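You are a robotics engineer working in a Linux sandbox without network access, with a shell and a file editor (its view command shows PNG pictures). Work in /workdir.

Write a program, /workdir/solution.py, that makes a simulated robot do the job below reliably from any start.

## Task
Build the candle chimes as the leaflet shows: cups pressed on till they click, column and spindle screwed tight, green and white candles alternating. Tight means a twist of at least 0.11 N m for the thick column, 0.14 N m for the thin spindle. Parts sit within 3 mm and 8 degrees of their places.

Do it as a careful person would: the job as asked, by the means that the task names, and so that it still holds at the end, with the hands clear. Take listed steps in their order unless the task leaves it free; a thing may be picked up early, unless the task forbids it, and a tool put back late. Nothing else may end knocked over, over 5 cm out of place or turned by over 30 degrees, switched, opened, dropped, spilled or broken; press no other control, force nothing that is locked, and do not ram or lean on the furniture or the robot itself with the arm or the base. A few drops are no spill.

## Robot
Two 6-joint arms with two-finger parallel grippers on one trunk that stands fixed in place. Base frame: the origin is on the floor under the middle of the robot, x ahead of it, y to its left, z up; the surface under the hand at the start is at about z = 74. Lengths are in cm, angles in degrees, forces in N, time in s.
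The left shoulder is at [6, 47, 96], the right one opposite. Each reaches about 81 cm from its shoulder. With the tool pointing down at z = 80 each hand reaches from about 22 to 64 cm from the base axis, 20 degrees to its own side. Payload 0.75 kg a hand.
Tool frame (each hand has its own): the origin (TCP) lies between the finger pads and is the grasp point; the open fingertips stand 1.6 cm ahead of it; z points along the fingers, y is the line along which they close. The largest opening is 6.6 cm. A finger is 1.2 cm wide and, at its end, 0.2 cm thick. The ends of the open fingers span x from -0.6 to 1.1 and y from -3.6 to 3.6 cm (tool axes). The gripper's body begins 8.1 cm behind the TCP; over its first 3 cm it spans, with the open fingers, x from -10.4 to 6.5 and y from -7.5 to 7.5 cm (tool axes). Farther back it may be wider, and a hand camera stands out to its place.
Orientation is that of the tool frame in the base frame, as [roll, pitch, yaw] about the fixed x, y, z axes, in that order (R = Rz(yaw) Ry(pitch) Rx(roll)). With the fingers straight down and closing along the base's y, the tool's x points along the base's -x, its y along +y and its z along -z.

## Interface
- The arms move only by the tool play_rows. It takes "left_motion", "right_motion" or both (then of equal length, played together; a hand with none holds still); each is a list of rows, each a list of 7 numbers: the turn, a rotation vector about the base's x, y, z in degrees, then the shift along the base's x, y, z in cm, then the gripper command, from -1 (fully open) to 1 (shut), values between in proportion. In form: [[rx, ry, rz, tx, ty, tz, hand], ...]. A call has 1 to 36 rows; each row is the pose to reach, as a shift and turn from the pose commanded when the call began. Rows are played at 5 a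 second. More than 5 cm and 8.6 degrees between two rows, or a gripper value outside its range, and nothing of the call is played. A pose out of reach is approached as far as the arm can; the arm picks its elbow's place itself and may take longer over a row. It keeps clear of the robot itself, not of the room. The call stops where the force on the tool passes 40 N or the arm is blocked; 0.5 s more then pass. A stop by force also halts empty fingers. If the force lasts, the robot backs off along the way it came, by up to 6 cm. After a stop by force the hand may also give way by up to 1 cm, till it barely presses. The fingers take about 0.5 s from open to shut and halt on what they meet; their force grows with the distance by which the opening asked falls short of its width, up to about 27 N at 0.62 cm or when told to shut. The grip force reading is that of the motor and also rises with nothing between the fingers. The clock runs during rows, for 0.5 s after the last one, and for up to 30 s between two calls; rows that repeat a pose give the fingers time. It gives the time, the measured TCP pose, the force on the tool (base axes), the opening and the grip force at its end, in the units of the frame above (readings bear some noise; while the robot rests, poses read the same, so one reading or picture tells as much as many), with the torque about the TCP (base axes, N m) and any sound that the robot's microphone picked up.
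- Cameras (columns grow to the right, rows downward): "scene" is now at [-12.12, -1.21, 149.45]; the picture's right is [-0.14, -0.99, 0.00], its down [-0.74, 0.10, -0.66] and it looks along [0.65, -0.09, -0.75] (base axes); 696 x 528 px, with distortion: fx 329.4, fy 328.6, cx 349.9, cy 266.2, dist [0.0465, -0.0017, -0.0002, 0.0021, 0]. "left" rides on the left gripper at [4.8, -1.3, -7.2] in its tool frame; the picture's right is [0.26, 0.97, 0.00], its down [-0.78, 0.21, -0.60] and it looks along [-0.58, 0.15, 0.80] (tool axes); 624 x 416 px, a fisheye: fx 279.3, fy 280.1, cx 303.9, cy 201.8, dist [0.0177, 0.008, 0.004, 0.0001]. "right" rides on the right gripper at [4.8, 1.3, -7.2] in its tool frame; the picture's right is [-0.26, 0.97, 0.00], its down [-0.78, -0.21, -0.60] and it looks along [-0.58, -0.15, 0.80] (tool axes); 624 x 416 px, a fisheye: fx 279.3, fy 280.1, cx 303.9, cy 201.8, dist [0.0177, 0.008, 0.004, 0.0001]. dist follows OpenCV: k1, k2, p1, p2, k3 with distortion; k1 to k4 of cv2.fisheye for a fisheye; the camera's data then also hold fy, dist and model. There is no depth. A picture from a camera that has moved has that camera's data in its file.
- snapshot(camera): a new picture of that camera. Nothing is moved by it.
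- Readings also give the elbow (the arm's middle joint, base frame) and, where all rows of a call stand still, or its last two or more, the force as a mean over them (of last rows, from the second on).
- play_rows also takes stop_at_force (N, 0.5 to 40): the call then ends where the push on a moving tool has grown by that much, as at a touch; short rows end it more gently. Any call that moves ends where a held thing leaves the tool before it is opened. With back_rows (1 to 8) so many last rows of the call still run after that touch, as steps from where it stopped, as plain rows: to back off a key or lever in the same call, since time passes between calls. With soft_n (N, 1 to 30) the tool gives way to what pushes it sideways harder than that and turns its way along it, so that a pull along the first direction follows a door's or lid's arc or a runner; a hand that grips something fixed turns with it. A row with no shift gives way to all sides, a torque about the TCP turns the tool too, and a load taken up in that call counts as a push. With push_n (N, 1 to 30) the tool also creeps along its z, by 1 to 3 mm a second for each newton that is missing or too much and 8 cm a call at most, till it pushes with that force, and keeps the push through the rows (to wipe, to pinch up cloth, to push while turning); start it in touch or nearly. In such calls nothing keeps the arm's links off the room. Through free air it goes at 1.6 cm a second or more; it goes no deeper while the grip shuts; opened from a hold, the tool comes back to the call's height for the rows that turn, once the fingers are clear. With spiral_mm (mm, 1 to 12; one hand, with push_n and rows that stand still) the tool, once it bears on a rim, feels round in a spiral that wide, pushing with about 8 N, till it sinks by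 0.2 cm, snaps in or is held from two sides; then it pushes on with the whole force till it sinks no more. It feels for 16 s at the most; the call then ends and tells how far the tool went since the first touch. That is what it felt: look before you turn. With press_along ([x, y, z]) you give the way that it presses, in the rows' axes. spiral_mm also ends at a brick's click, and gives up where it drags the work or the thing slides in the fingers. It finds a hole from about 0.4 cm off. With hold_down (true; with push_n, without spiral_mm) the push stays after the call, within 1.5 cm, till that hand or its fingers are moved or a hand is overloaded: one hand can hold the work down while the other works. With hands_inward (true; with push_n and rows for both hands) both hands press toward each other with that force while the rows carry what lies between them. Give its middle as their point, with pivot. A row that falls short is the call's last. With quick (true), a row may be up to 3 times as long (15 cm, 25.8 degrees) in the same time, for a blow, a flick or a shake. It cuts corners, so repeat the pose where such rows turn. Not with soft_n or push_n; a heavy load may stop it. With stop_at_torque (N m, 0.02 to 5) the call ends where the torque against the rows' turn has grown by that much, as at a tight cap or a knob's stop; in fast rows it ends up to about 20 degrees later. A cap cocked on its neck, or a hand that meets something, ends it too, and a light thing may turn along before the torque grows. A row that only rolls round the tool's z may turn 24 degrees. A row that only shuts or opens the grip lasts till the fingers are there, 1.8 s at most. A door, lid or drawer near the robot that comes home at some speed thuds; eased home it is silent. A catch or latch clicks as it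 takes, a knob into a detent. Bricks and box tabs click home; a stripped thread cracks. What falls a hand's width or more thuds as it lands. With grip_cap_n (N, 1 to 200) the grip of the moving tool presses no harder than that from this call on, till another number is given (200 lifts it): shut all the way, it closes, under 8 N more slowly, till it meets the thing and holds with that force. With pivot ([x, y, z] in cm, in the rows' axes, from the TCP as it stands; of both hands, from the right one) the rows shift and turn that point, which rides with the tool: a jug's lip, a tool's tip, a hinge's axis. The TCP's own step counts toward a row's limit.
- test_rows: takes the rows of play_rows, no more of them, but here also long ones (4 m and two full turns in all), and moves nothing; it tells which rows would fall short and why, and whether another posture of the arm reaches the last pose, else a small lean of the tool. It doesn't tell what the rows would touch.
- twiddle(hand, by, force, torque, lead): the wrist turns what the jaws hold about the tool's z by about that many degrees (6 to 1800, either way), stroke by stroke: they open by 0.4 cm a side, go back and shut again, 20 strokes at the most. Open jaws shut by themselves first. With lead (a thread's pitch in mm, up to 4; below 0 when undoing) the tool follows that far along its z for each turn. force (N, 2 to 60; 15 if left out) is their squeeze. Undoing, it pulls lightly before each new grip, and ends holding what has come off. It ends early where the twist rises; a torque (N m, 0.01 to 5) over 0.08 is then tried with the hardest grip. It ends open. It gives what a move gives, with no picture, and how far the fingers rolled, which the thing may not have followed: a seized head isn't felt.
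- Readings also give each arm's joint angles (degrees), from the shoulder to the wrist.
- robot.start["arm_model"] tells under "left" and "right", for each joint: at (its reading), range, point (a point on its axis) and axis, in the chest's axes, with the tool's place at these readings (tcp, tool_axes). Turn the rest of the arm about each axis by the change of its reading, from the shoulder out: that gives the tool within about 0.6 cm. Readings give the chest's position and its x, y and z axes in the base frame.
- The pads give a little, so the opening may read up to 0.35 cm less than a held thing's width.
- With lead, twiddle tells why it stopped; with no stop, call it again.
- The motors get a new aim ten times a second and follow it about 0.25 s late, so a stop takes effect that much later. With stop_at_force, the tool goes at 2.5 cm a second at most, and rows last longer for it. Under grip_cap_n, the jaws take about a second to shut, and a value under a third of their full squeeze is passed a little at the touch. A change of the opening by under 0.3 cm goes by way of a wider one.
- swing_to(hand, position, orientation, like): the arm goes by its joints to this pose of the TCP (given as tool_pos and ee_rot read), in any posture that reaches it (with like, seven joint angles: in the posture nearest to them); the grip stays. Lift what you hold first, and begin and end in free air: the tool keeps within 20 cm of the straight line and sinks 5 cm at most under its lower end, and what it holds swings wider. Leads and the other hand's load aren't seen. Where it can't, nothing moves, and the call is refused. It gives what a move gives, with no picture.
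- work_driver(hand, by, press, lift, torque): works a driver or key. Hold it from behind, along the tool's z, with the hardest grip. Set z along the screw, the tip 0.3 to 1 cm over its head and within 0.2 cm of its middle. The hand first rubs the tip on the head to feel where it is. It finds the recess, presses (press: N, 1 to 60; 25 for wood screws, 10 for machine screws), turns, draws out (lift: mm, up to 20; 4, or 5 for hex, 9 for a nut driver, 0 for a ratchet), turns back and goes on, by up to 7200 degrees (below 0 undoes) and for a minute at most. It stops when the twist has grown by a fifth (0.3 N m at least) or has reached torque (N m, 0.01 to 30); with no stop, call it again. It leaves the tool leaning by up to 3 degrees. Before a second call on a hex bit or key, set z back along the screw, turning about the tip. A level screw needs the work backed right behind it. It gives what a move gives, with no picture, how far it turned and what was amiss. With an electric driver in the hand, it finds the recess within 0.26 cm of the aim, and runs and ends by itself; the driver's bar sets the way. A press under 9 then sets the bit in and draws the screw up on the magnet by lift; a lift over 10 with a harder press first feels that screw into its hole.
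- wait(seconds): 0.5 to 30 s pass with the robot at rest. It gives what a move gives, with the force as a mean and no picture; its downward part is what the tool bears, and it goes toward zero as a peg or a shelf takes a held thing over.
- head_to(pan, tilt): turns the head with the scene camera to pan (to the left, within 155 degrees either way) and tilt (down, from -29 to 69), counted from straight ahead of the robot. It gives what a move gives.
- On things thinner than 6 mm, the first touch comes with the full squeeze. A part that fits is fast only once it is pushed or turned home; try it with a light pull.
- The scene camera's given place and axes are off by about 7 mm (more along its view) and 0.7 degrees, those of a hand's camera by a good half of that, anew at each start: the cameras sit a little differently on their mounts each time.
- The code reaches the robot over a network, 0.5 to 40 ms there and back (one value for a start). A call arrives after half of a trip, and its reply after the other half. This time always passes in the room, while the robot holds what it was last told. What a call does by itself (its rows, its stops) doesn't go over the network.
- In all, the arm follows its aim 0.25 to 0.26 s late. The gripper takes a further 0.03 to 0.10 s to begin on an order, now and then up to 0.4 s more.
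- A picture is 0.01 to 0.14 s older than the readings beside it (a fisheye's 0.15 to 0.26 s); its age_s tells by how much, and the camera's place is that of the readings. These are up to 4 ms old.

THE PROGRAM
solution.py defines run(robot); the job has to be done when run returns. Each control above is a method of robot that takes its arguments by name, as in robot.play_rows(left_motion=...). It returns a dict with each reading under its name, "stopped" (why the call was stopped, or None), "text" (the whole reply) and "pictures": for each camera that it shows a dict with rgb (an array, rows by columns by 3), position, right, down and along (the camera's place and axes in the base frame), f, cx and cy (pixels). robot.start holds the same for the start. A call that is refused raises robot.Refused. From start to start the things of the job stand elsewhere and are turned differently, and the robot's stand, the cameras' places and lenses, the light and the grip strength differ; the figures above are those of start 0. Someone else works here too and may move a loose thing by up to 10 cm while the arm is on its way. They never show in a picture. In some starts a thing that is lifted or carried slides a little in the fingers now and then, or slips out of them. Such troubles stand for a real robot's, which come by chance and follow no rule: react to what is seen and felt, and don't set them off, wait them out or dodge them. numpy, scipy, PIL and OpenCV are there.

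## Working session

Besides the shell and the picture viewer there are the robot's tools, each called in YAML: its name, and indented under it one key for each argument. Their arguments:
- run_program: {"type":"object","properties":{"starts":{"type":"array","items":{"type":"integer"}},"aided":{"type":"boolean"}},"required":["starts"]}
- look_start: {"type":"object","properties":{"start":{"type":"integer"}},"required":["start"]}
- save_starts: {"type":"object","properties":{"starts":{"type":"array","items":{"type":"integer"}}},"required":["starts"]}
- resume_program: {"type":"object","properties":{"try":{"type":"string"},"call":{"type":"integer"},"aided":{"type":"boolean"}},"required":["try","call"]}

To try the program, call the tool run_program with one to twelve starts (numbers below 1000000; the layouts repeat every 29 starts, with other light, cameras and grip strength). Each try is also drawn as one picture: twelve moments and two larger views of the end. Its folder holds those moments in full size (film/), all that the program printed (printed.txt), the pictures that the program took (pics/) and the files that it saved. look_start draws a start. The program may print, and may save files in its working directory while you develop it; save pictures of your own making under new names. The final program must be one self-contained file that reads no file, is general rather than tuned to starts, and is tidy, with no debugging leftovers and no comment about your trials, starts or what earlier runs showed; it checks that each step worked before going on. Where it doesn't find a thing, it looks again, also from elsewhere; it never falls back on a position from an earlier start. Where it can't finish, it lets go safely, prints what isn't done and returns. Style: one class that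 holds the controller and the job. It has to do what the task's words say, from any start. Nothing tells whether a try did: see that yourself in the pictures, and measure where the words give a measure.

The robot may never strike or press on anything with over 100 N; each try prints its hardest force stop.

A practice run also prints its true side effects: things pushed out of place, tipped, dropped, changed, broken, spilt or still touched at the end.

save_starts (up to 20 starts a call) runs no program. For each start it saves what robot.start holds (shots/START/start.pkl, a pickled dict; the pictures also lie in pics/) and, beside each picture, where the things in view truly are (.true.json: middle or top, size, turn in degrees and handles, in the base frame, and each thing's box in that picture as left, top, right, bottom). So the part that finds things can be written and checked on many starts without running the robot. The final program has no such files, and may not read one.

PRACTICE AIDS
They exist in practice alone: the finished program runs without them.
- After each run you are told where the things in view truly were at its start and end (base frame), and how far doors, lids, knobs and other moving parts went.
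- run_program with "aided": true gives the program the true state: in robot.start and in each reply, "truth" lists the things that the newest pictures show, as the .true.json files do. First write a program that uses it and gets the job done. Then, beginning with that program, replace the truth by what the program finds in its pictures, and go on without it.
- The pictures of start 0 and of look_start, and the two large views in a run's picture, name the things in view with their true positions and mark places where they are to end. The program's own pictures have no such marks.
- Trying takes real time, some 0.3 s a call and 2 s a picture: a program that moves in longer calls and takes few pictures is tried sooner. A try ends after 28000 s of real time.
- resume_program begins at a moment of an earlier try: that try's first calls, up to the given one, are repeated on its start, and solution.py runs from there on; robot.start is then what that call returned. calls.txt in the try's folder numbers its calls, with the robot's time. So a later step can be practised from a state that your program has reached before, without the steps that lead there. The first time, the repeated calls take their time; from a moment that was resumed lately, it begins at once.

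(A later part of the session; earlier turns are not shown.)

run_program:
  starts: [520036,520037,520038,520039,520040,520041,520042,520043,520044,520045,520046,520047]

```text
start 520036: the program ran to its end; ended at 1075 s after 601 calls; force stops 0; side effects: none; picture: runs/077_start520036/film.png
truly, at the start (base frame, cm): chimes foot middle [43.6, -18.9, 75.1], turned -2.0 degrees; green chime candle middle [52.6, 20.0, 77.6], turned -62.0 degrees; white chime candle middle [55.0, 15.6, 77.6], turned -62.0 degrees; green chime candle middle [57.4, 11.2, 77.6], turned -62.0 degrees; white chime candle middle [59.7, 6.8, 77.6], turned -62.0 degrees; bell bar middle [35.1, -53.8, 74.9], turned -140.0 degrees; bell middle [36.7, -34.9, 75.3], turned 87.0 degrees; bell middle [29.2, -25.0, 75.3], turned 96.0 degrees; fan wheel middle [62.6, -57.7, 75.7], turned -95.0 degrees; clover striker middle [61.8, -34.9, 79.0], turned -117.0 degrees; clover striker middle [59.0, -40.3, 79.0], turned -117.0 degrees; candle cup middle [56.4, -16.0, 75.4], turned 78.0 degrees; candle cup middle [37.5, 22.4, 75.4], turned 77.0 degrees; candle cup middle [56.4, -24.1, 75.4], turned -139.0 degrees; candle cup middle [31.6, -5.5, 75.4], turned -59.0 degrees; thick column middle [39.2, -2.2, 77.8], turned 63.0 degrees
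truly, at the end (base frame, cm): chimes foot middle [35.2, 3.8, 75.1], turned 0.0 degrees; green chime candle middle [31.5, 7.6, 79.2], turned 75.0 degrees; white chime candle middle [31.5, 0.1, 79.2], turned -1.0 degrees; green chime candle middle [38.9, 0.1, 79.2], turned -180.0 degrees; white chime candle middle [39.0, 7.5, 79.2], turned 165.0 degrees; bell bar middle [35.2, 3.8, 82.5], turned 93.0 degrees; bell middle [35.5, -0.7, 83.6], turned 133.0 degrees; bell middle [35.0, 8.2, 83.6], turned 129.0 degrees; fan wheel middle [35.2, 3.9, 90.3], turned -2.0 degrees; clover striker middle [42.0, 3.5, 87.8], turned -92.0 degrees; clover striker middle [28.2, 4.2, 87.8], turned -92.0 degrees; candle cup middle [38.9, 0.1, 76.2], turned 108.0 degrees; candle cup middle [31.5, 0.2, 76.2], turned 65.0 degrees; candle cup middle [38.9, 7.5, 76.2], turned -106.0 degrees; candle cup middle [31.5, 7.6, 76.2], turned -96.0 degrees; thick column middle [35.2, 3.8, 79.2], turned -151.0 degrees
The chimes are built.

start 520037: the program ran to its end; ended at 1079 s after 596 calls; force stops 0; side effects: none; picture: runs/077_start520037/film.png
truly, at the start (base frame, cm): chimes foot middle [46.4, -7.4, 75.1], turned 83.0 degrees; green chime candle middle [60.2, 29.9, 77.6], turned -122.0 degrees; white chime candle middle [57.6, 25.7, 77.6], turned -122.0 degrees; green chime candle middle [54.9, 21.4, 77.6], turned -122.0 degrees; white chime candle middle [52.3, 17.1, 77.6], turned -122.0 degrees; bell bar middle [66.4, -40.6, 74.9], turned 63.0 degrees; bell middle [59.5, -11.4, 75.3], turned 73.0 degrees; bell middle [33.4, -31.1, 75.3], turned 7.0 degrees; fan wheel middle [47.7, -44.7, 75.7], turned -123.0 degrees; clover striker middle [57.2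, -20.4, 79.0], turned -99.0 degrees; clover striker middle [56.2, -26.4, 79.0], turned -99.0 degrees; candle cup middle [41.0, 35.4, 75.4], turned -4.0 degrees; candle cup middle [52.0, 6.1, 75.4], turned -31.0 degrees; candle cup middle [33.9, -4.0, 75.4], turned 159.0 degrees; candle cup middle [53.2, 39.5, 75.4], turned 25.0 degrees; thick column middle [42.9, 15.1, 77.8], turned -98.0 degrees
truly, at the end (base frame, cm): chimes foot middle [38.6, 5.3, 75.1], turned 81.0 degrees; green chime candle middle [35.6, 9.5, 79.2], turned -40.0 degrees; white chime candle middle [42.9, 8.3, 79.2], turned 50.0 degrees; green chime candle middle [41.7, 1.0, 79.2], turned -159.0 degrees; white chime candle middle [34.4, 2.3, 79.2], turned -40.0 degrees; bell bar middle [38.6, 5.2, 82.5], turned 84.0 degrees; bell middle [38.2, 0.8, 83.6], turned 98.0 degrees; bell middle [39.2, 9.7, 83.6], turned -120.0 degrees; fan wheel middle [38.6, 5.3, 90.3], turned -9.0 degrees; clover striker middle [45.4, 4.3, 87.8], turned -96.0 degrees; clover striker middle [31.8, 6.3, 87.8], turned -99.0 degrees; candle cup middle [42.9, 8.3, 76.2], turned -26.0 degrees; candle cup middle [41.7, 1.0, 76.2], turned -34.0 degrees; candle cup middle [34.4, 2.2, 76.2], turned 152.0 degrees; candle cup middle [35.6, 9.5, 76.2], turned -13.0 degrees; thick column middle [38.6, 5.3, 79.2], turned -25.0 degrees
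The chimes are built.

start 520038: the program ran to its end; ended at 975 s after 577 calls; force stops 0; side effects: none; picture: runs/077_start520038/film.png
truly, at the start (base frame, cm): chimes foot middle [45.7, -8.5, 75.1], turned -146.0 degrees; green chime candle middle [56.0, 23.6, 77.6], turned -106.0 degrees; white chime candle middle [54.6, 18.8, 77.6], turned -106.0 degrees; green chime candle middle [53.2, 14.0, 77.6], turned -106.0 degrees; white chime candle middle [51.8, 9.2, 77.6], turned -106.0 degrees; bell bar middle [27.1, -33.1, 74.9], turned -167.0 degrees; bell middle [30.3, -16.2, 75.3], turned -97.0 degrees; bell middle [27.7, -24.4, 75.3], turned -1.0 degrees; fan wheel middle [27.4, -48.9, 75.7], turned -127.0 degrees; clover striker middle [50.3, -25.0, 79.0], turned -116.0 degrees; clover striker middle [47.6, -30.5, 79.0], turned -116.0 degrees; candle cup middle [28.6, 27.6, 75.4], turned -17.0 degrees; candle cup middle [23.6, -4.9, 75.4], turned -180.0 degrees; candle cup middle [64.5, 29.4, 75.4], turned -36.0 degrees; candle cup middle [27.8, 11.0, 75.4], turned -140.0 degrees; thick column middle [45.7, 6.1, 77.8], turned -19.0 degrees
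truly, at the end (base frame, cm): chimes foot middle [31.6, 2.1, 75.1], turned -151.0 degrees; green chime candle middle [36.7, 0.7, 79.2], turned 75.0 degrees; white chime candle middle [30.1, -2.9, 79.2], turned -1.0 degrees; green chime candle middle [26.6, 3.5, 79.2], turned 29.0 degrees; white chime candle middle [33.1, 7.1, 79.2], turned 104.0 degrees; bell bar middle [31.7, 2.1, 82.5], turned 122.0 degrees; bell middle [29.3, 5.9, 83.6], turned 55.0 degrees; bell middle [34.1, -1.7, 83.6], turned 151.0 degrees; fan wheel middle [31.6, 2.1, 90.3], turned -151.0 degrees; clover striker middle [25.6, -1.3, 87.8], turned -63.0 degrees; clover striker middle [37.7, 5.3, 87.8], turned 120.0 degrees; candle cup middle [36.6, 0.7, 76.2], turned -33.0 degrees; candle cup middle [26.5, 3.5, 76.2], turned 180.0 degrees; candle cup middle [30.1, -2.9, 76.2], turned -84.0 degrees; candle cup middle [33.0, 7.1, 76.2], turned -128.0 degrees; thick column middle [31.6, 2.1, 79.2], turned 132.0 degrees
The chimes are built.

start 520039: the program ran to its end; ended at 1105 s after 619 calls; force stops 0; side effects: none; picture: runs/077_start520039/film.png
truly, at the start (base frame, cm): chimes foot middle [45.1, -4.8, 75.1], turned -81.0 degrees; green chime candle middle [44.0, 36.3, 77.6], turned -73.0 degrees; white chime candle middle [45.4, 31.5, 77.6], turned -73.0 degrees; green chime candle middle [46.9, 26.7, 77.6], turned -73.0 degrees; white chime candle middle [48.3, 22.0, 77.6], turned -73.0 degrees; bell bar middle [22.1, -34.7, 74.9], turned 86.0 degrees; bell middle [30.8, 0.2, 75.3], turned -106.0 degrees; bell middle [27.8, -6.5, 75.3], turned 176.0 degrees; fan wheel middle [50.0, -43.9, 75.7], turned 14.0 degrees; clover striker middle [48.3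, -21.0, 79.0], turned -84.0 degrees; clover striker middle [48.9, -27.1, 79.0], turned -84.0 degrees; candle cup middle [30.9, 7.8, 75.4], turned -69.0 degrees; candle cup middle [38.5, 8.4, 75.4], turned 150.0 degrees; candle cup middle [60.2, 11.5, 75.4], turned 171.0 degrees; candle cup middle [30.1, 27.6, 75.4], turned -78.0 degrees; thick column middle [33.0, 15.5, 77.8], turned -146.0 degrees
truly, at the end (base frame, cm): chimes foot middle [31.4, 0.4, 75.1], turned -81.0 degrees; green chime candle middle [27.1, 3.4, 79.2], turned 114.0 degrees; white chime candle middle [34.5, 4.5, 79.2], turned -6.0 degrees; green chime candle middle [35.7, -2.7, 79.2], turned 159.0 degrees; white chime candle middle [28.3, -3.9, 79.2], turned 83.0 degrees; bell bar middle [31.5, 0.4, 82.5], turned -78.0 degrees; bell middle [32.4, -4.1, 83.6], turned 102.0 degrees; bell middle [30.6, 4.7, 83.6], turned 83.0 degrees; fan wheel middle [31.4, 0.3, 90.3], turned 9.0 degrees; clover striker middle [24.6, -0.9, 87.8], turned -82.0 degrees; clover striker middle [38.2, 1.4, 87.8], turned -78.0 degrees; candle cup middle [35.6, -2.7, 76.2], turned -73.0 degrees; candle cup middle [28.3, -3.9, 76.2], turned 123.0 degrees; candle cup middle [34.4, 4.6, 76.2], turned 151.0 degrees; candle cup middle [27.1, 3.4, 76.2], turned -75.0 degrees; thick column middle [31.4, 0.4, 79.2], turned -6.0 degrees
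Trying again: cup 3 is not where it was.
Trying again: bar 1 has not gone onto its seat.
The chimes are built.

start 520040: the program ran to its end; ended at 1047 s after 621 calls; force stops 0; side effects: none; picture: runs/077_start520040/film.png
truly, at the start (base frame, cm): chimes foot middle [49.3, -10.8, 75.1], turned -78.0 degrees; green chime candle middle [57.7, 17.6, 77.6], turned -66.0 degrees; white chime candle middle [59.7, 13.0, 77.6], turned -66.0 degrees; green chime candle middle [61.7, 8.5, 77.6], turned -66.0 degrees; white chime candle middle [63.7, 3.9, 77.6], turned -66.0 degrees; bell bar middle [34.3, -23.8, 74.9], turned 172.0 degrees; bell middle [44.4, -34.9, 75.3], turned -52.0 degrees; bell middle [30.6, -31.7, 75.3], turned 153.0 degrees; fan wheel middle [50.3, -48.6, 75.7], turned -102.0 degrees; clover striker middle [61.3, -27.2, 79.0], turned -128.0 degrees; clover striker middle [57.5, -32.0, 79.0], turned -128.0 degrees; candle cup middle [29.7, -13.4, 75.4], turned -126.0 degrees; candle cup middle [49.2, 4.7, 75.4], turned -3.0 degrees; candle cup middle [44.7, 21.9, 75.4], turned 32.0 degrees; candle cup middle [60.9, 28.2, 75.4], turned -5.0 degrees; thick column middle [39.4, 11.0, 77.8], turned 132.0 degrees
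truly, at the end (base frame, cm): chimes foot middle [34.5, 2.3, 75.1], turned -74.0 degrees; green chime candle middle [30.0, 4.8, 79.2], turned 16.0 degrees; white chime candle middle [32.0, -2.3, 79.2], turned -30.0 degrees; green chime candle middle [39.1, -0.2, 79.2], turned -165.0 degrees; white chime candle middle [37.1, 6.9, 79.2], turned -179.0 degrees; bell bar middle [34.5, 2.3, 82.5], turned -71.0 degrees; bell middle [33.1, 6.6, 83.6], turned 11.0 degrees; bell middle [36.0, -2.0, 83.6], turned -151.0 degrees; fan wheel middle [34.5, 2.3, 90.3], turned 15.0 degrees; clover striker middle [41.1, 4.1, 87.8], turned -73.0 degrees; clover striker middle [27.8, 0.4, 87.8], turned -73.0 degrees; candle cup middle [32.0, -2.3, 76.2], turned -125.0 degrees; candle cup middle [39.1, -0.2, 76.2], turned -19.0 degrees; candle cup middle [29.9, 4.8, 76.2], turned 6.0 degrees; candle cup middle [37.0, 6.9, 76.2], turned -79.0 degrees; thick column middle [34.5, 2.3, 79.2], turned -55.0 degrees
Trying again: bar 1 has left the fingers.
Trying again: bell 2 has left the fingers.
Trying again: candle 2 has not gone onto its seat.
The chimes are built.

start 520041: the program ran to its end; ended at 1020 s after 570 calls; force stops 0; side effects: none; picture: runs/077_start520041/film.png
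truly, at the start (base frame, cm): chimes foot middle [54.2, -5.2, 75.1], turned 17.0 degrees; green chime candle middle [56.9, 31.2, 77.6], turned -93.0 degrees; white chime candle middle [56.7, 26.2, 77.6], turned -93.0 degrees; green chime candle middle [56.4, 21.2, 77.6], turned -93.0 degrees; white chime candle middle [56.2, 16.2, 77.6], turned -93.0 degrees; bell bar middle [31.0, -6.6, 74.9], turned -100.0 degrees; bell middle [58.2, -18.8, 75.3], turned 3.0 degrees; bell middle [37.4, -33.1, 75.3], turned 18.0 degrees; fan wheel middle [42.8, -49.3, 75.7], turned -102.0 degrees; clover striker middle [55.6, -29.3, 79.0], turned -102.0 degrees; clover striker middle [54.3, -35.2, 79.0], turned -102.0 degrees; candle cup middle [37.3, -11.2, 75.4], turned 127.0 degrees; candle cup middle [43.8, 13.0, 75.4], turned -81.0 degrees; candle cup middle [37.2, 27.7, 75.4], turned 138.0 degrees; candle cup middle [40.6, -4.6, 75.4], turned 91.0 degrees; thick column middle [38.4, 19.7, 77.8], turned 125.0 degrees
truly, at the end (base frame, cm): chimes foot middle [33.5, 2.0, 75.1], turned 14.0 degrees; green chime candle middle [29.0, 4.6, 79.2], turned 29.0 degrees; white chime candle middle [36.2, 6.5, 79.2], turned 44.0 degrees; green chime candle middle [38.1, -0.7, 79.2], turned 105.0 degrees; white chime candle middle [30.8, -2.5, 79.2], turned -61.0 degrees; bell bar middle [33.4, 2.0, 82.5], turned 107.0 degrees; bell middle [32.1, 6.3, 83.6], turned 50.0 degrees; bell middle [34.7, -2.3, 83.6], turned 79.0 degrees; fan wheel middle [33.5, 2.0, 90.3], turned 11.0 degrees; clover striker middle [40.3, 3.4, 87.8], turned -79.0 degrees; clover striker middle [26.7, 0.8, 87.8], turned -78.0 degrees; candle cup middle [30.8, -2.5, 76.2], turned 142.0 degrees; candle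 cup middle [38.0, -0.7, 76.2], turned -64.0 degrees; candle cup middle [29.0, 4.7, 76.2], turned 110.0 degrees; candle cup middle [36.2, 6.5, 76.2], turned 85.0 degrees; thick column middle [33.5, 2.0, 79.2], turned -62.0 degrees
The chimes are built.

start 520042: the program ran to its end; ended at 1076 s after 614 calls; force stops 0; side effects: none; picture: runs/077_start520042/film.png
truly, at the start (base frame, cm): chimes foot middle [45.1, -2.2, 75.1], turned -164.0 degrees; green chime candle middle [59.9, 34.5, 77.6], turned -105.0 degrees; white chime candle middle [58.7, 29.6, 77.6], turned -105.0 degrees; green chime candle middle [57.4, 24.8, 77.6], turned -105.0 degrees; white chime candle middle [56.1, 20.0, 77.6], turned -105.0 degrees; bell bar middle [33.3, -26.3, 75.6], turned -154.0 degrees; bell middle [30.7, -18.5, 75.3], turned -116.0 degrees; bell middle [30.4, -7.4, 75.3], turned -126.0 degrees; fan wheel middle [63.7, -39.6, 75.7], turned -96.0 degrees; clover striker middle [54.5, -20.5, 79.0], turned -80.0 degrees; clover striker middle [55.6, -26.5, 79.0], turned -80.0 degrees; candle cup middle [37.3, 15.9, 75.4], turned 175.0 degrees; candle cup middle [58.8, -1.8, 75.4], turned -74.0 degrees; candle cup middle [40.3, 28.3, 75.4], turned 67.0 degrees; candle cup middle [30.1, 33.5, 75.4], turned -73.0 degrees; thick column middle [49.3, 33.2, 77.8], turned -109.0 degrees
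truly, at the end (base frame, cm): chimes foot middle [35.0, 2.3, 75.1], turned -168.0 degrees; green chime candle middle [30.6, 5.1, 79.2], turned 21.0 degrees; white chime candle middle [37.9, 6.6, 79.2], turned 42.0 degrees; green chime candle middle [39.4, -0.6, 79.2], turned 87.0 degrees; white chime candle middle [32.0, -2.1, 79.2], turned -78.0 degrees; bell bar middle [35.0, 2.4, 82.5], turned 105.0 degrees; bell middle [36.2, -2.0, 83.6], turned -146.0 degrees; bell middle [33.9, 6.7, 83.6], turned -98.0 degrees; fan wheel middle [34.9, 2.3, 90.3], turned 15.0 degrees; clover striker middle [41.6, 4.1, 87.8], turned -72.0 degrees; clover striker middle [28.3, 0.4, 87.8], turned -75.0 degrees; candle cup middle [32.1, -2.1, 76.2], turned 155.0 degrees; candle cup middle [39.3, -0.6, 76.2], turned -36.0 degrees; candle cup middle [30.6, 5.2, 76.2], turned 36.0 degrees; candle cup middle [37.8, 6.7, 76.2], turned -92.0 degrees; thick column middle [35.0, 2.3, 79.2], turned 4.0 degrees
Trying again: column 1 has not gone onto its seat.
Trying again: striker 1 has not gone onto its seat.
Trying again: striker 1 has not gone onto its seat.
The chimes are built.

start 520043: the program ran to its end; ended at 953 s after 543 calls; force stops 0; side effects: none; picture: runs/077_start520043/film.png
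truly, at the start (base frame, cm): chimes foot middle [50.7, -1.3, 75.1], turned -18.0 degrees; green chime candle middle [53.3, 29.9, 77.6], turned -80.0 degrees; white chime candle middle [54.2, 25.0, 77.6], turned -80.0 degrees; green chime candle middle [55.1, 20.1, 77.6], turned -80.0 degrees; white chime candle middle [56.0, 15.2, 77.6], turned -80.0 degrees; bell bar middle [45.5, -43.8, 74.9], turned -113.0 degrees; bell middle [30.4, -21.4, 75.3], turned 152.0 degrees; bell middle [55.8, -37.5, 75.3], turned -14.0 degrees; fan wheel middle [32.4, -43.5, 75.7], turned 177.0 degrees; clover striker middle [46.4, -17.1, 79.0], turned -73.0 degrees; clover striker middle [48.1, -22.9, 79.0], turned -73.0 degrees; candle cup middle [30.0, -27.8, 75.4], turned -110.0 degrees; candle cup middle [37.3, 17.5, 75.4], turned 177.0 degrees; candle cup middle [31.0, -2.8, 75.4], turned 177.0 degrees; candle cup middle [33.8, 25.5, 75.4], turned 62.0 degrees; thick column middle [37.2, 7.6, 77.8], turned -29.0 degrees
truly, at the end (base frame, cm): chimes foot middle [30.5, 1.1, 75.1], turned -23.0 degrees; green chime candle middle [35.3, 3.1, 79.2], turned 82.0 degrees; white chime candle middle [28.6, 5.9, 79.2], turned -158.0 degrees; green chime candle middle [25.6, -0.8, 79.2], turned -8.0 degrees; white chime candle middle [32.3, -3.8, 79.2], turned -53.0 degrees; bell bar middle [30.5, 1.2, 82.5], turned -20.0 degrees; bell middle [34.8, -0.3, 83.6], turned 176.0 degrees; bell middle [26.3, 2.7, 83.6], turned -116.0 degrees; fan wheel middle [30.5, 1.1, 90.3], turned -113.0 degrees; clover striker middle [27.8, -5.3, 87.8], turned -22.0 degrees; clover striker middle [33.3, 7.4, 87.8], turned -23.0 degrees; candle cup middle [28.5, 5.9, 76.2], turned -75.0 degrees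; candle cup middle [25.6, -0.9, 76.2], turned 47.0 degrees; candle cup middle [32.4, -3.8, 76.2], turned 103.0 degrees; candle cup middle [35.3, 3.0, 76.2], turned 45.0 degrees; thick column middle [30.5, 1.1, 79.2], turned 116.0 degrees
The chimes are built.

start 520044: the program ran to its end; ended at 1165 s after 622 calls; force stops 0; side effects: none; picture: runs/077_start520044/film.png
truly, at the start (base frame, cm): chimes foot middle [37.7, -7.5, 75.1], turned 170.0 degrees; green chime candle middle [62.7, 21.3, 77.6], turned -91.0 degrees; white chime candle middle [62.6, 16.3, 77.6], turned -91.0 degrees; green chime candle middle [62.5, 11.3, 77.6], turned -91.0 degrees; white chime candle middle [62.4, 6.3, 77.6], turned -91.0 degrees; bell bar middle [24.3, -23.1, 74.9], turned -104.0 degrees; bell middle [62.3, -6.9, 75.3], turned 38.0 degrees; bell middle [33.9, -31.8, 75.3], turned -130.0 degrees; fan wheel middle [54.8, -52.1, 75.7], turned 128.0 degrees; clover striker middle [49.7, -29.2, 79.0], turned -58.0 degrees; clover striker middle [52.9, -34.4, 79.0], turned -58.0 degrees; candle cup middle [33.9, 7.6, 75.4], turned -13.0 degrees; candle cup middle [34.7, 19.0, 75.4], turned 56.0 degrees; candle cup middle [48.1, 25.8, 75.4], turned -26.0 degrees; candle cup middle [47.7, 11.9, 75.4], turned -54.0 degrees; thick column middle [42.9, 34.3, 77.8], turned -114.0 degrees
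truly, at the end (base frame, cm): chimes foot middle [31.6, 2.5, 75.1], turned 171.0 degrees; green chime candle middle [28.5, 6.6, 79.2], turned -68.0 degrees; white chime candle middle [35.9, 5.5, 79.2], turned 112.0 degrees; green chime candle middle [34.7, -1.7, 79.2], turned 141.0 degrees; white chime candle middle [27.4, -0.6, 79.2], turned -84.0 degrees; bell bar middle [31.6, 2.4, 82.5], turned 80.0 degrees; bell middle [32.4, 6.8, 83.6], turned 14.0 degrees; bell middle [30.9, -1.9, 83.6], turned -80.0 degrees; fan wheel middle [31.7, 2.5, 90.3], turned 170.0 degrees; clover striker middle [38.4, 1.3, 87.8], turned 82.0 degrees; clover striker middle [24.9, 3.6, 87.8], turned 79.0 degrees; candle cup middle [27.4, -0.6, 76.2], turned -31.0 degrees; candle cup middle [35.8, 5.6, 76.2], turned 48.0 degrees; candle cup middle [28.5, 6.7, 76.2], turned -70.0 degrees; candle cup middle [34.7, -1.7, 76.2], turned -76.0 degrees; thick column middle [31.6, 2.5, 79.2], turned -11.0 degrees
Trying again: cup 4 has left the fingers.
Trying again: cup 4 has left the fingers.
The chimes are built.

start 520045: the program ran to its end; ended at 1007 s after 578 calls; force stops 0; side effects: none; picture: runs/077_start520045/film.png
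truly, at the start (base frame, cm): chimes foot middle [43.4, -4.6, 75.1], turned -98.0 degrees; green chime candle middle [48.5, 33.7, 77.6], turned -112.0 degrees; white chime candle middle [46.7, 29.1, 77.6], turned -112.0 degrees; green chime candle middle [44.8, 24.5, 77.6], turned -112.0 degrees; white chime candle middle [43.0, 19.8, 77.6], turned -112.0 degrees; bell bar middle [31.1, -35.9, 74.9], turned 103.0 degrees; bell middle [45.9, -31.4, 75.3], turned -83.0 degrees; bell middle [58.1, -6.6, 75.3], turned -127.0 degrees; fan wheel middle [45.9, -51.0, 75.7], turned 174.0 degrees; clover striker middle [51.4, -18.7, 79.0], turned -75.0 degrees; clover striker middle [52.9, -24.6, 79.0], turned -75.0 degrees; candle cup middle [26.6, -9.9, 75.4], turned 107.0 degrees; candle cup middle [57.1, 0.3, 75.4], turned -152.0 degrees; candle cup middle [24.7, 17.8, 75.4], turned 126.0 degrees; candle cup middle [33.6, 11.7, 75.4], turned 38.0 degrees; thick column middle [54.5, 35.1, 77.8], turned -167.0 degrees
truly, at the end (base frame, cm): chimes foot middle [30.4, 1.2, 75.1], turned -103.0 degrees; green chime candle middle [27.5, 5.6, 79.2], turned 47.0 degrees; white chime candle middle [34.8, 3.9, 79.2], turned 32.0 degrees; green chime candle middle [33.1, -3.3, 79.2], turned 2.0 degrees; white chime candle middle [25.8, -1.5, 79.2], turned 32.0 degrees; bell bar middle [30.3, 1.1, 82.5], turned 80.0 degrees; bell middle [31.1, 5.5, 83.6], turned -154.0 degrees; bell middle [29.5, -3.3, 83.6], turned -124.0 degrees; fan wheel middle [30.3, 1.2, 90.3], turned -14.0 degrees; clover striker middle [23.7, 2.9, 87.8], turned -105.0 degrees; clover striker middle [37.1, -0.5, 87.8], turned -103.0 degrees; candle cup middle [33.1, -3.3, 76.2], turned 93.0 degrees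; candle cup middle [27.6, 5.6, 76.2], turned 41.0 degrees; candle cup middle [34.8, 3.9, 76.2], turned 128.0 degrees; candle cup middle [25.9, -1.6, 76.2], turned 24.0 degrees; thick column middle [30.4, 1.2, 79.2], turned 57.0 degrees
Trying again: column 1 has not gone onto its seat.
The chimes are built.

start 520046: the program ran to its end; ended at 941 s after 542 calls; force stops 0; side effects: none; picture: runs/077_start520046/film.png
truly, at the start (base frame, cm): chimes foot middle [33.2, -5.0, 75.1], turned -56.0 degrees; green chime candle middle [41.4, 27.7, 77.6], turned -112.0 degrees; white chime candle middle [39.5, 23.0, 77.6], turned -112.0 degrees; green chime candle middle [37.6, 18.4, 77.6], turned -112.0 degrees; white chime candle middle [35.8, 13.8, 77.6], turned -112.0 degrees; bell bar middle [35.2, -34.7, 76.0], turned 148.0 degrees; bell middle [26.1, -31.4, 75.3], turned -82.0 degrees; bell middle [23.3, -46.2, 75.3], turned -164.0 degrees; fan wheel middle [42.5, -55.1, 75.7], turned 84.0 degrees; clover striker middle [49.0, -16.8, 79.0], turned -84.0 degrees; clover striker middle [49.6, -22.8, 79.0], turned -84.0 degrees; candle cup middle [52.5, 26.7, 75.4], turned -18.0 degrees; candle cup middle [50.8, 39.7, 75.4], turned 127.0 degrees; candle cup middle [29.4, 11.6, 75.4], turned 150.0 degrees; candle cup middle [21.3, 12.1, 75.4], turned 22.0 degrees; thick column middle [56.4, 17.0, 77.8], turned -156.0 degrees
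truly, at the end (base frame, cm): chimes foot middle [31.3, -0.9, 75.1], turned -59.0 degrees; green chime candle middle [26.2, 0.3, 79.2], turned -14.0 degrees; white chime candle middle [32.6, 4.1, 79.2], turned -13.0 degrees; green chime candle middle [36.4, -2.1, 79.2], turned 166.0 degrees; white chime candle middle [30.1, -6.1, 79.2], turned 150.0 degrees; bell bar middle [31.3, -1.0, 82.5], turned 125.0 degrees; bell middle [33.9, -4.7, 83.6], turned -167.0 degrees; bell middle [28.8, 2.7, 83.6], turned 5.0 degrees; fan wheel middle [31.3, -1.0, 90.3], turned -146.0 degrees; clover striker middle [36.9, 2.8, 87.8], turned -55.0 degrees; clover striker middle [25.5, -4.8, 87.8], turned -56.0 degrees; candle cup middle [26.2, 0.3, 76.2], turned -127.0 degrees; candle cup middle [32.5, 4.1, 76.2], turned 68.0 degrees; candle cup middle [36.4, -2.2, 76.2], turned 141.0 degrees; candle cup middle [30.1, -6.0, 76.2], turned 129.0 degrees; thick column middle [31.3, -0.9, 79.2], turned 114.0 degrees
Trying again: cup 4 is not where it was.
Trying again: wheel 1 has left the fingers.
The chimes are built.

start 520047: the program ran to its end; ended at 1038 s after 585 calls; force stops 0; side effects: none; picture: runs/077_start520047/film.png
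truly, at the start (base frame, cm): chimes foot middle [57.3, -4.1, 75.1], turned -87.0 degrees; green chime candle middle [67.8, 27.2, 77.6], turned -119.0 degrees; white chime candle middle [65.4, 22.8, 77.6], turned -119.0 degrees; green chime candle middle [63.0, 18.4, 77.6], turned -119.0 degrees; white chime candle middle [60.6, 14.0, 77.6], turned -119.0 degrees; bell bar middle [45.3, -44.6, 74.9], turned 33.0 degrees; bell middle [36.4, -31.7, 75.3], turned 128.0 degrees; bell middle [37.4, -20.6, 75.3], turned 93.0 degrees; fan wheel middle [59.4, -46.7, 75.7], turned 94.0 degrees; clover striker middle [59.7, -23.5, 79.0], turned -66.0 degrees; clover striker middle [62.1, -29.1, 79.0], turned -66.0 degrees; candle cup middle [62.9, 36.8, 75.4], turned 166.0 degrees; candle cup middle [35.9, 17.6, 75.4], turned 116.0 degrees; candle cup middle [44.0, 4.5, 75.4], turned 179.0 degrees; candle cup middle [52.0, 13.1, 75.4], turned -35.0 degrees; thick column middle [51.0, 20.8, 77.8], turned 166.0 degrees
truly, at the end (base frame, cm): chimes foot middle [38.6, 4.5, 75.1], turned -88.0 degrees; green chime candle middle [34.7, 8.1, 79.2], turned -74.0 degrees; white chime candle middle [42.2, 8.2, 79.2], turned 92.0 degrees; green chime candle middle [42.4, 0.9, 79.2], turned 122.0 degrees; white chime candle middle [35.0, 0.7, 79.2], turned -101.0 degrees; bell bar middle [38.6, 4.5, 82.5], turned 95.0 degrees; bell middle [38.3, 9.0, 83.6], turned 163.0 degrees; bell middle [39.0, 0.1, 83.6], turned 83.0 degrees; fan wheel middle [38.6, 4.5, 90.3], turned -177.0 degrees; clover striker middle [45.5, 4.8, 87.8], turned -88.0 degrees; clover striker middle [31.7, 4.2, 87.8], turned 92.0 degrees; candle cup middle [42.2, 8.3, 76.2], turned 121.0 degrees; candle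 cup middle [35.0, 0.7, 76.2], turned 101.0 degrees; candle cup middle [34.8, 8.1, 76.2], turned 168.0 degrees; candle cup middle [42.4, 0.9, 76.2], turned -49.0 degrees; thick column middle [38.6, 4.5, 79.2], turned -63.0 degrees
The chimes are built.
```

```bash
cd /workdir && cmp solution.py dev/final_077.py && echo same && python3 -c "import ast;ast.parse(open('solution.py').read());print('parses')" && wc -l solution.py && ls runs/077_start520046 | head
```

```text
same
parses
2293 solution.py
calls.txt
film
film.png
pics
printed.txt
solution.py
```

View /workdir/runs/077_start520046/film.png

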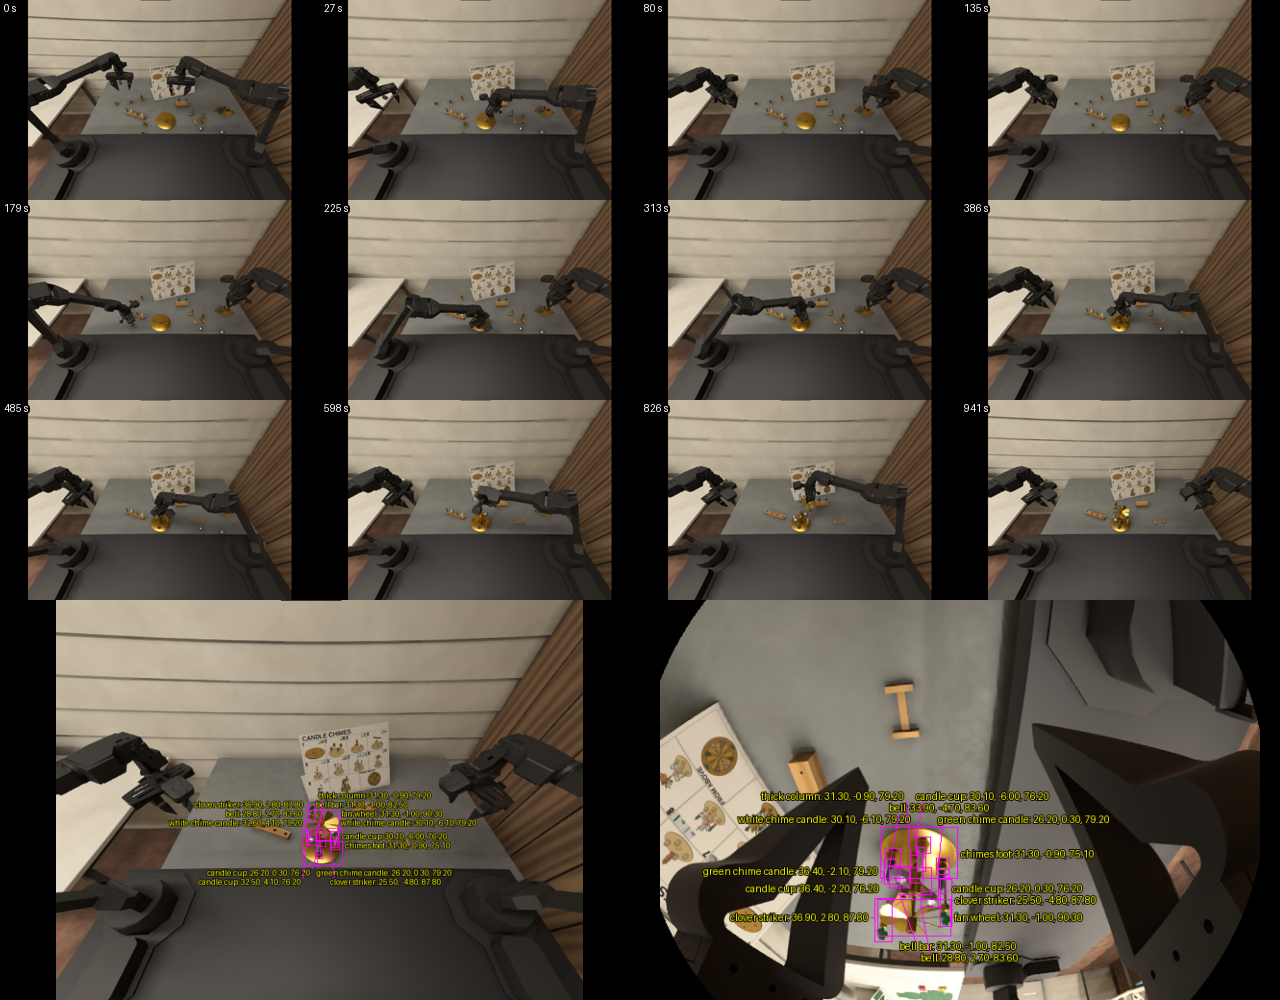

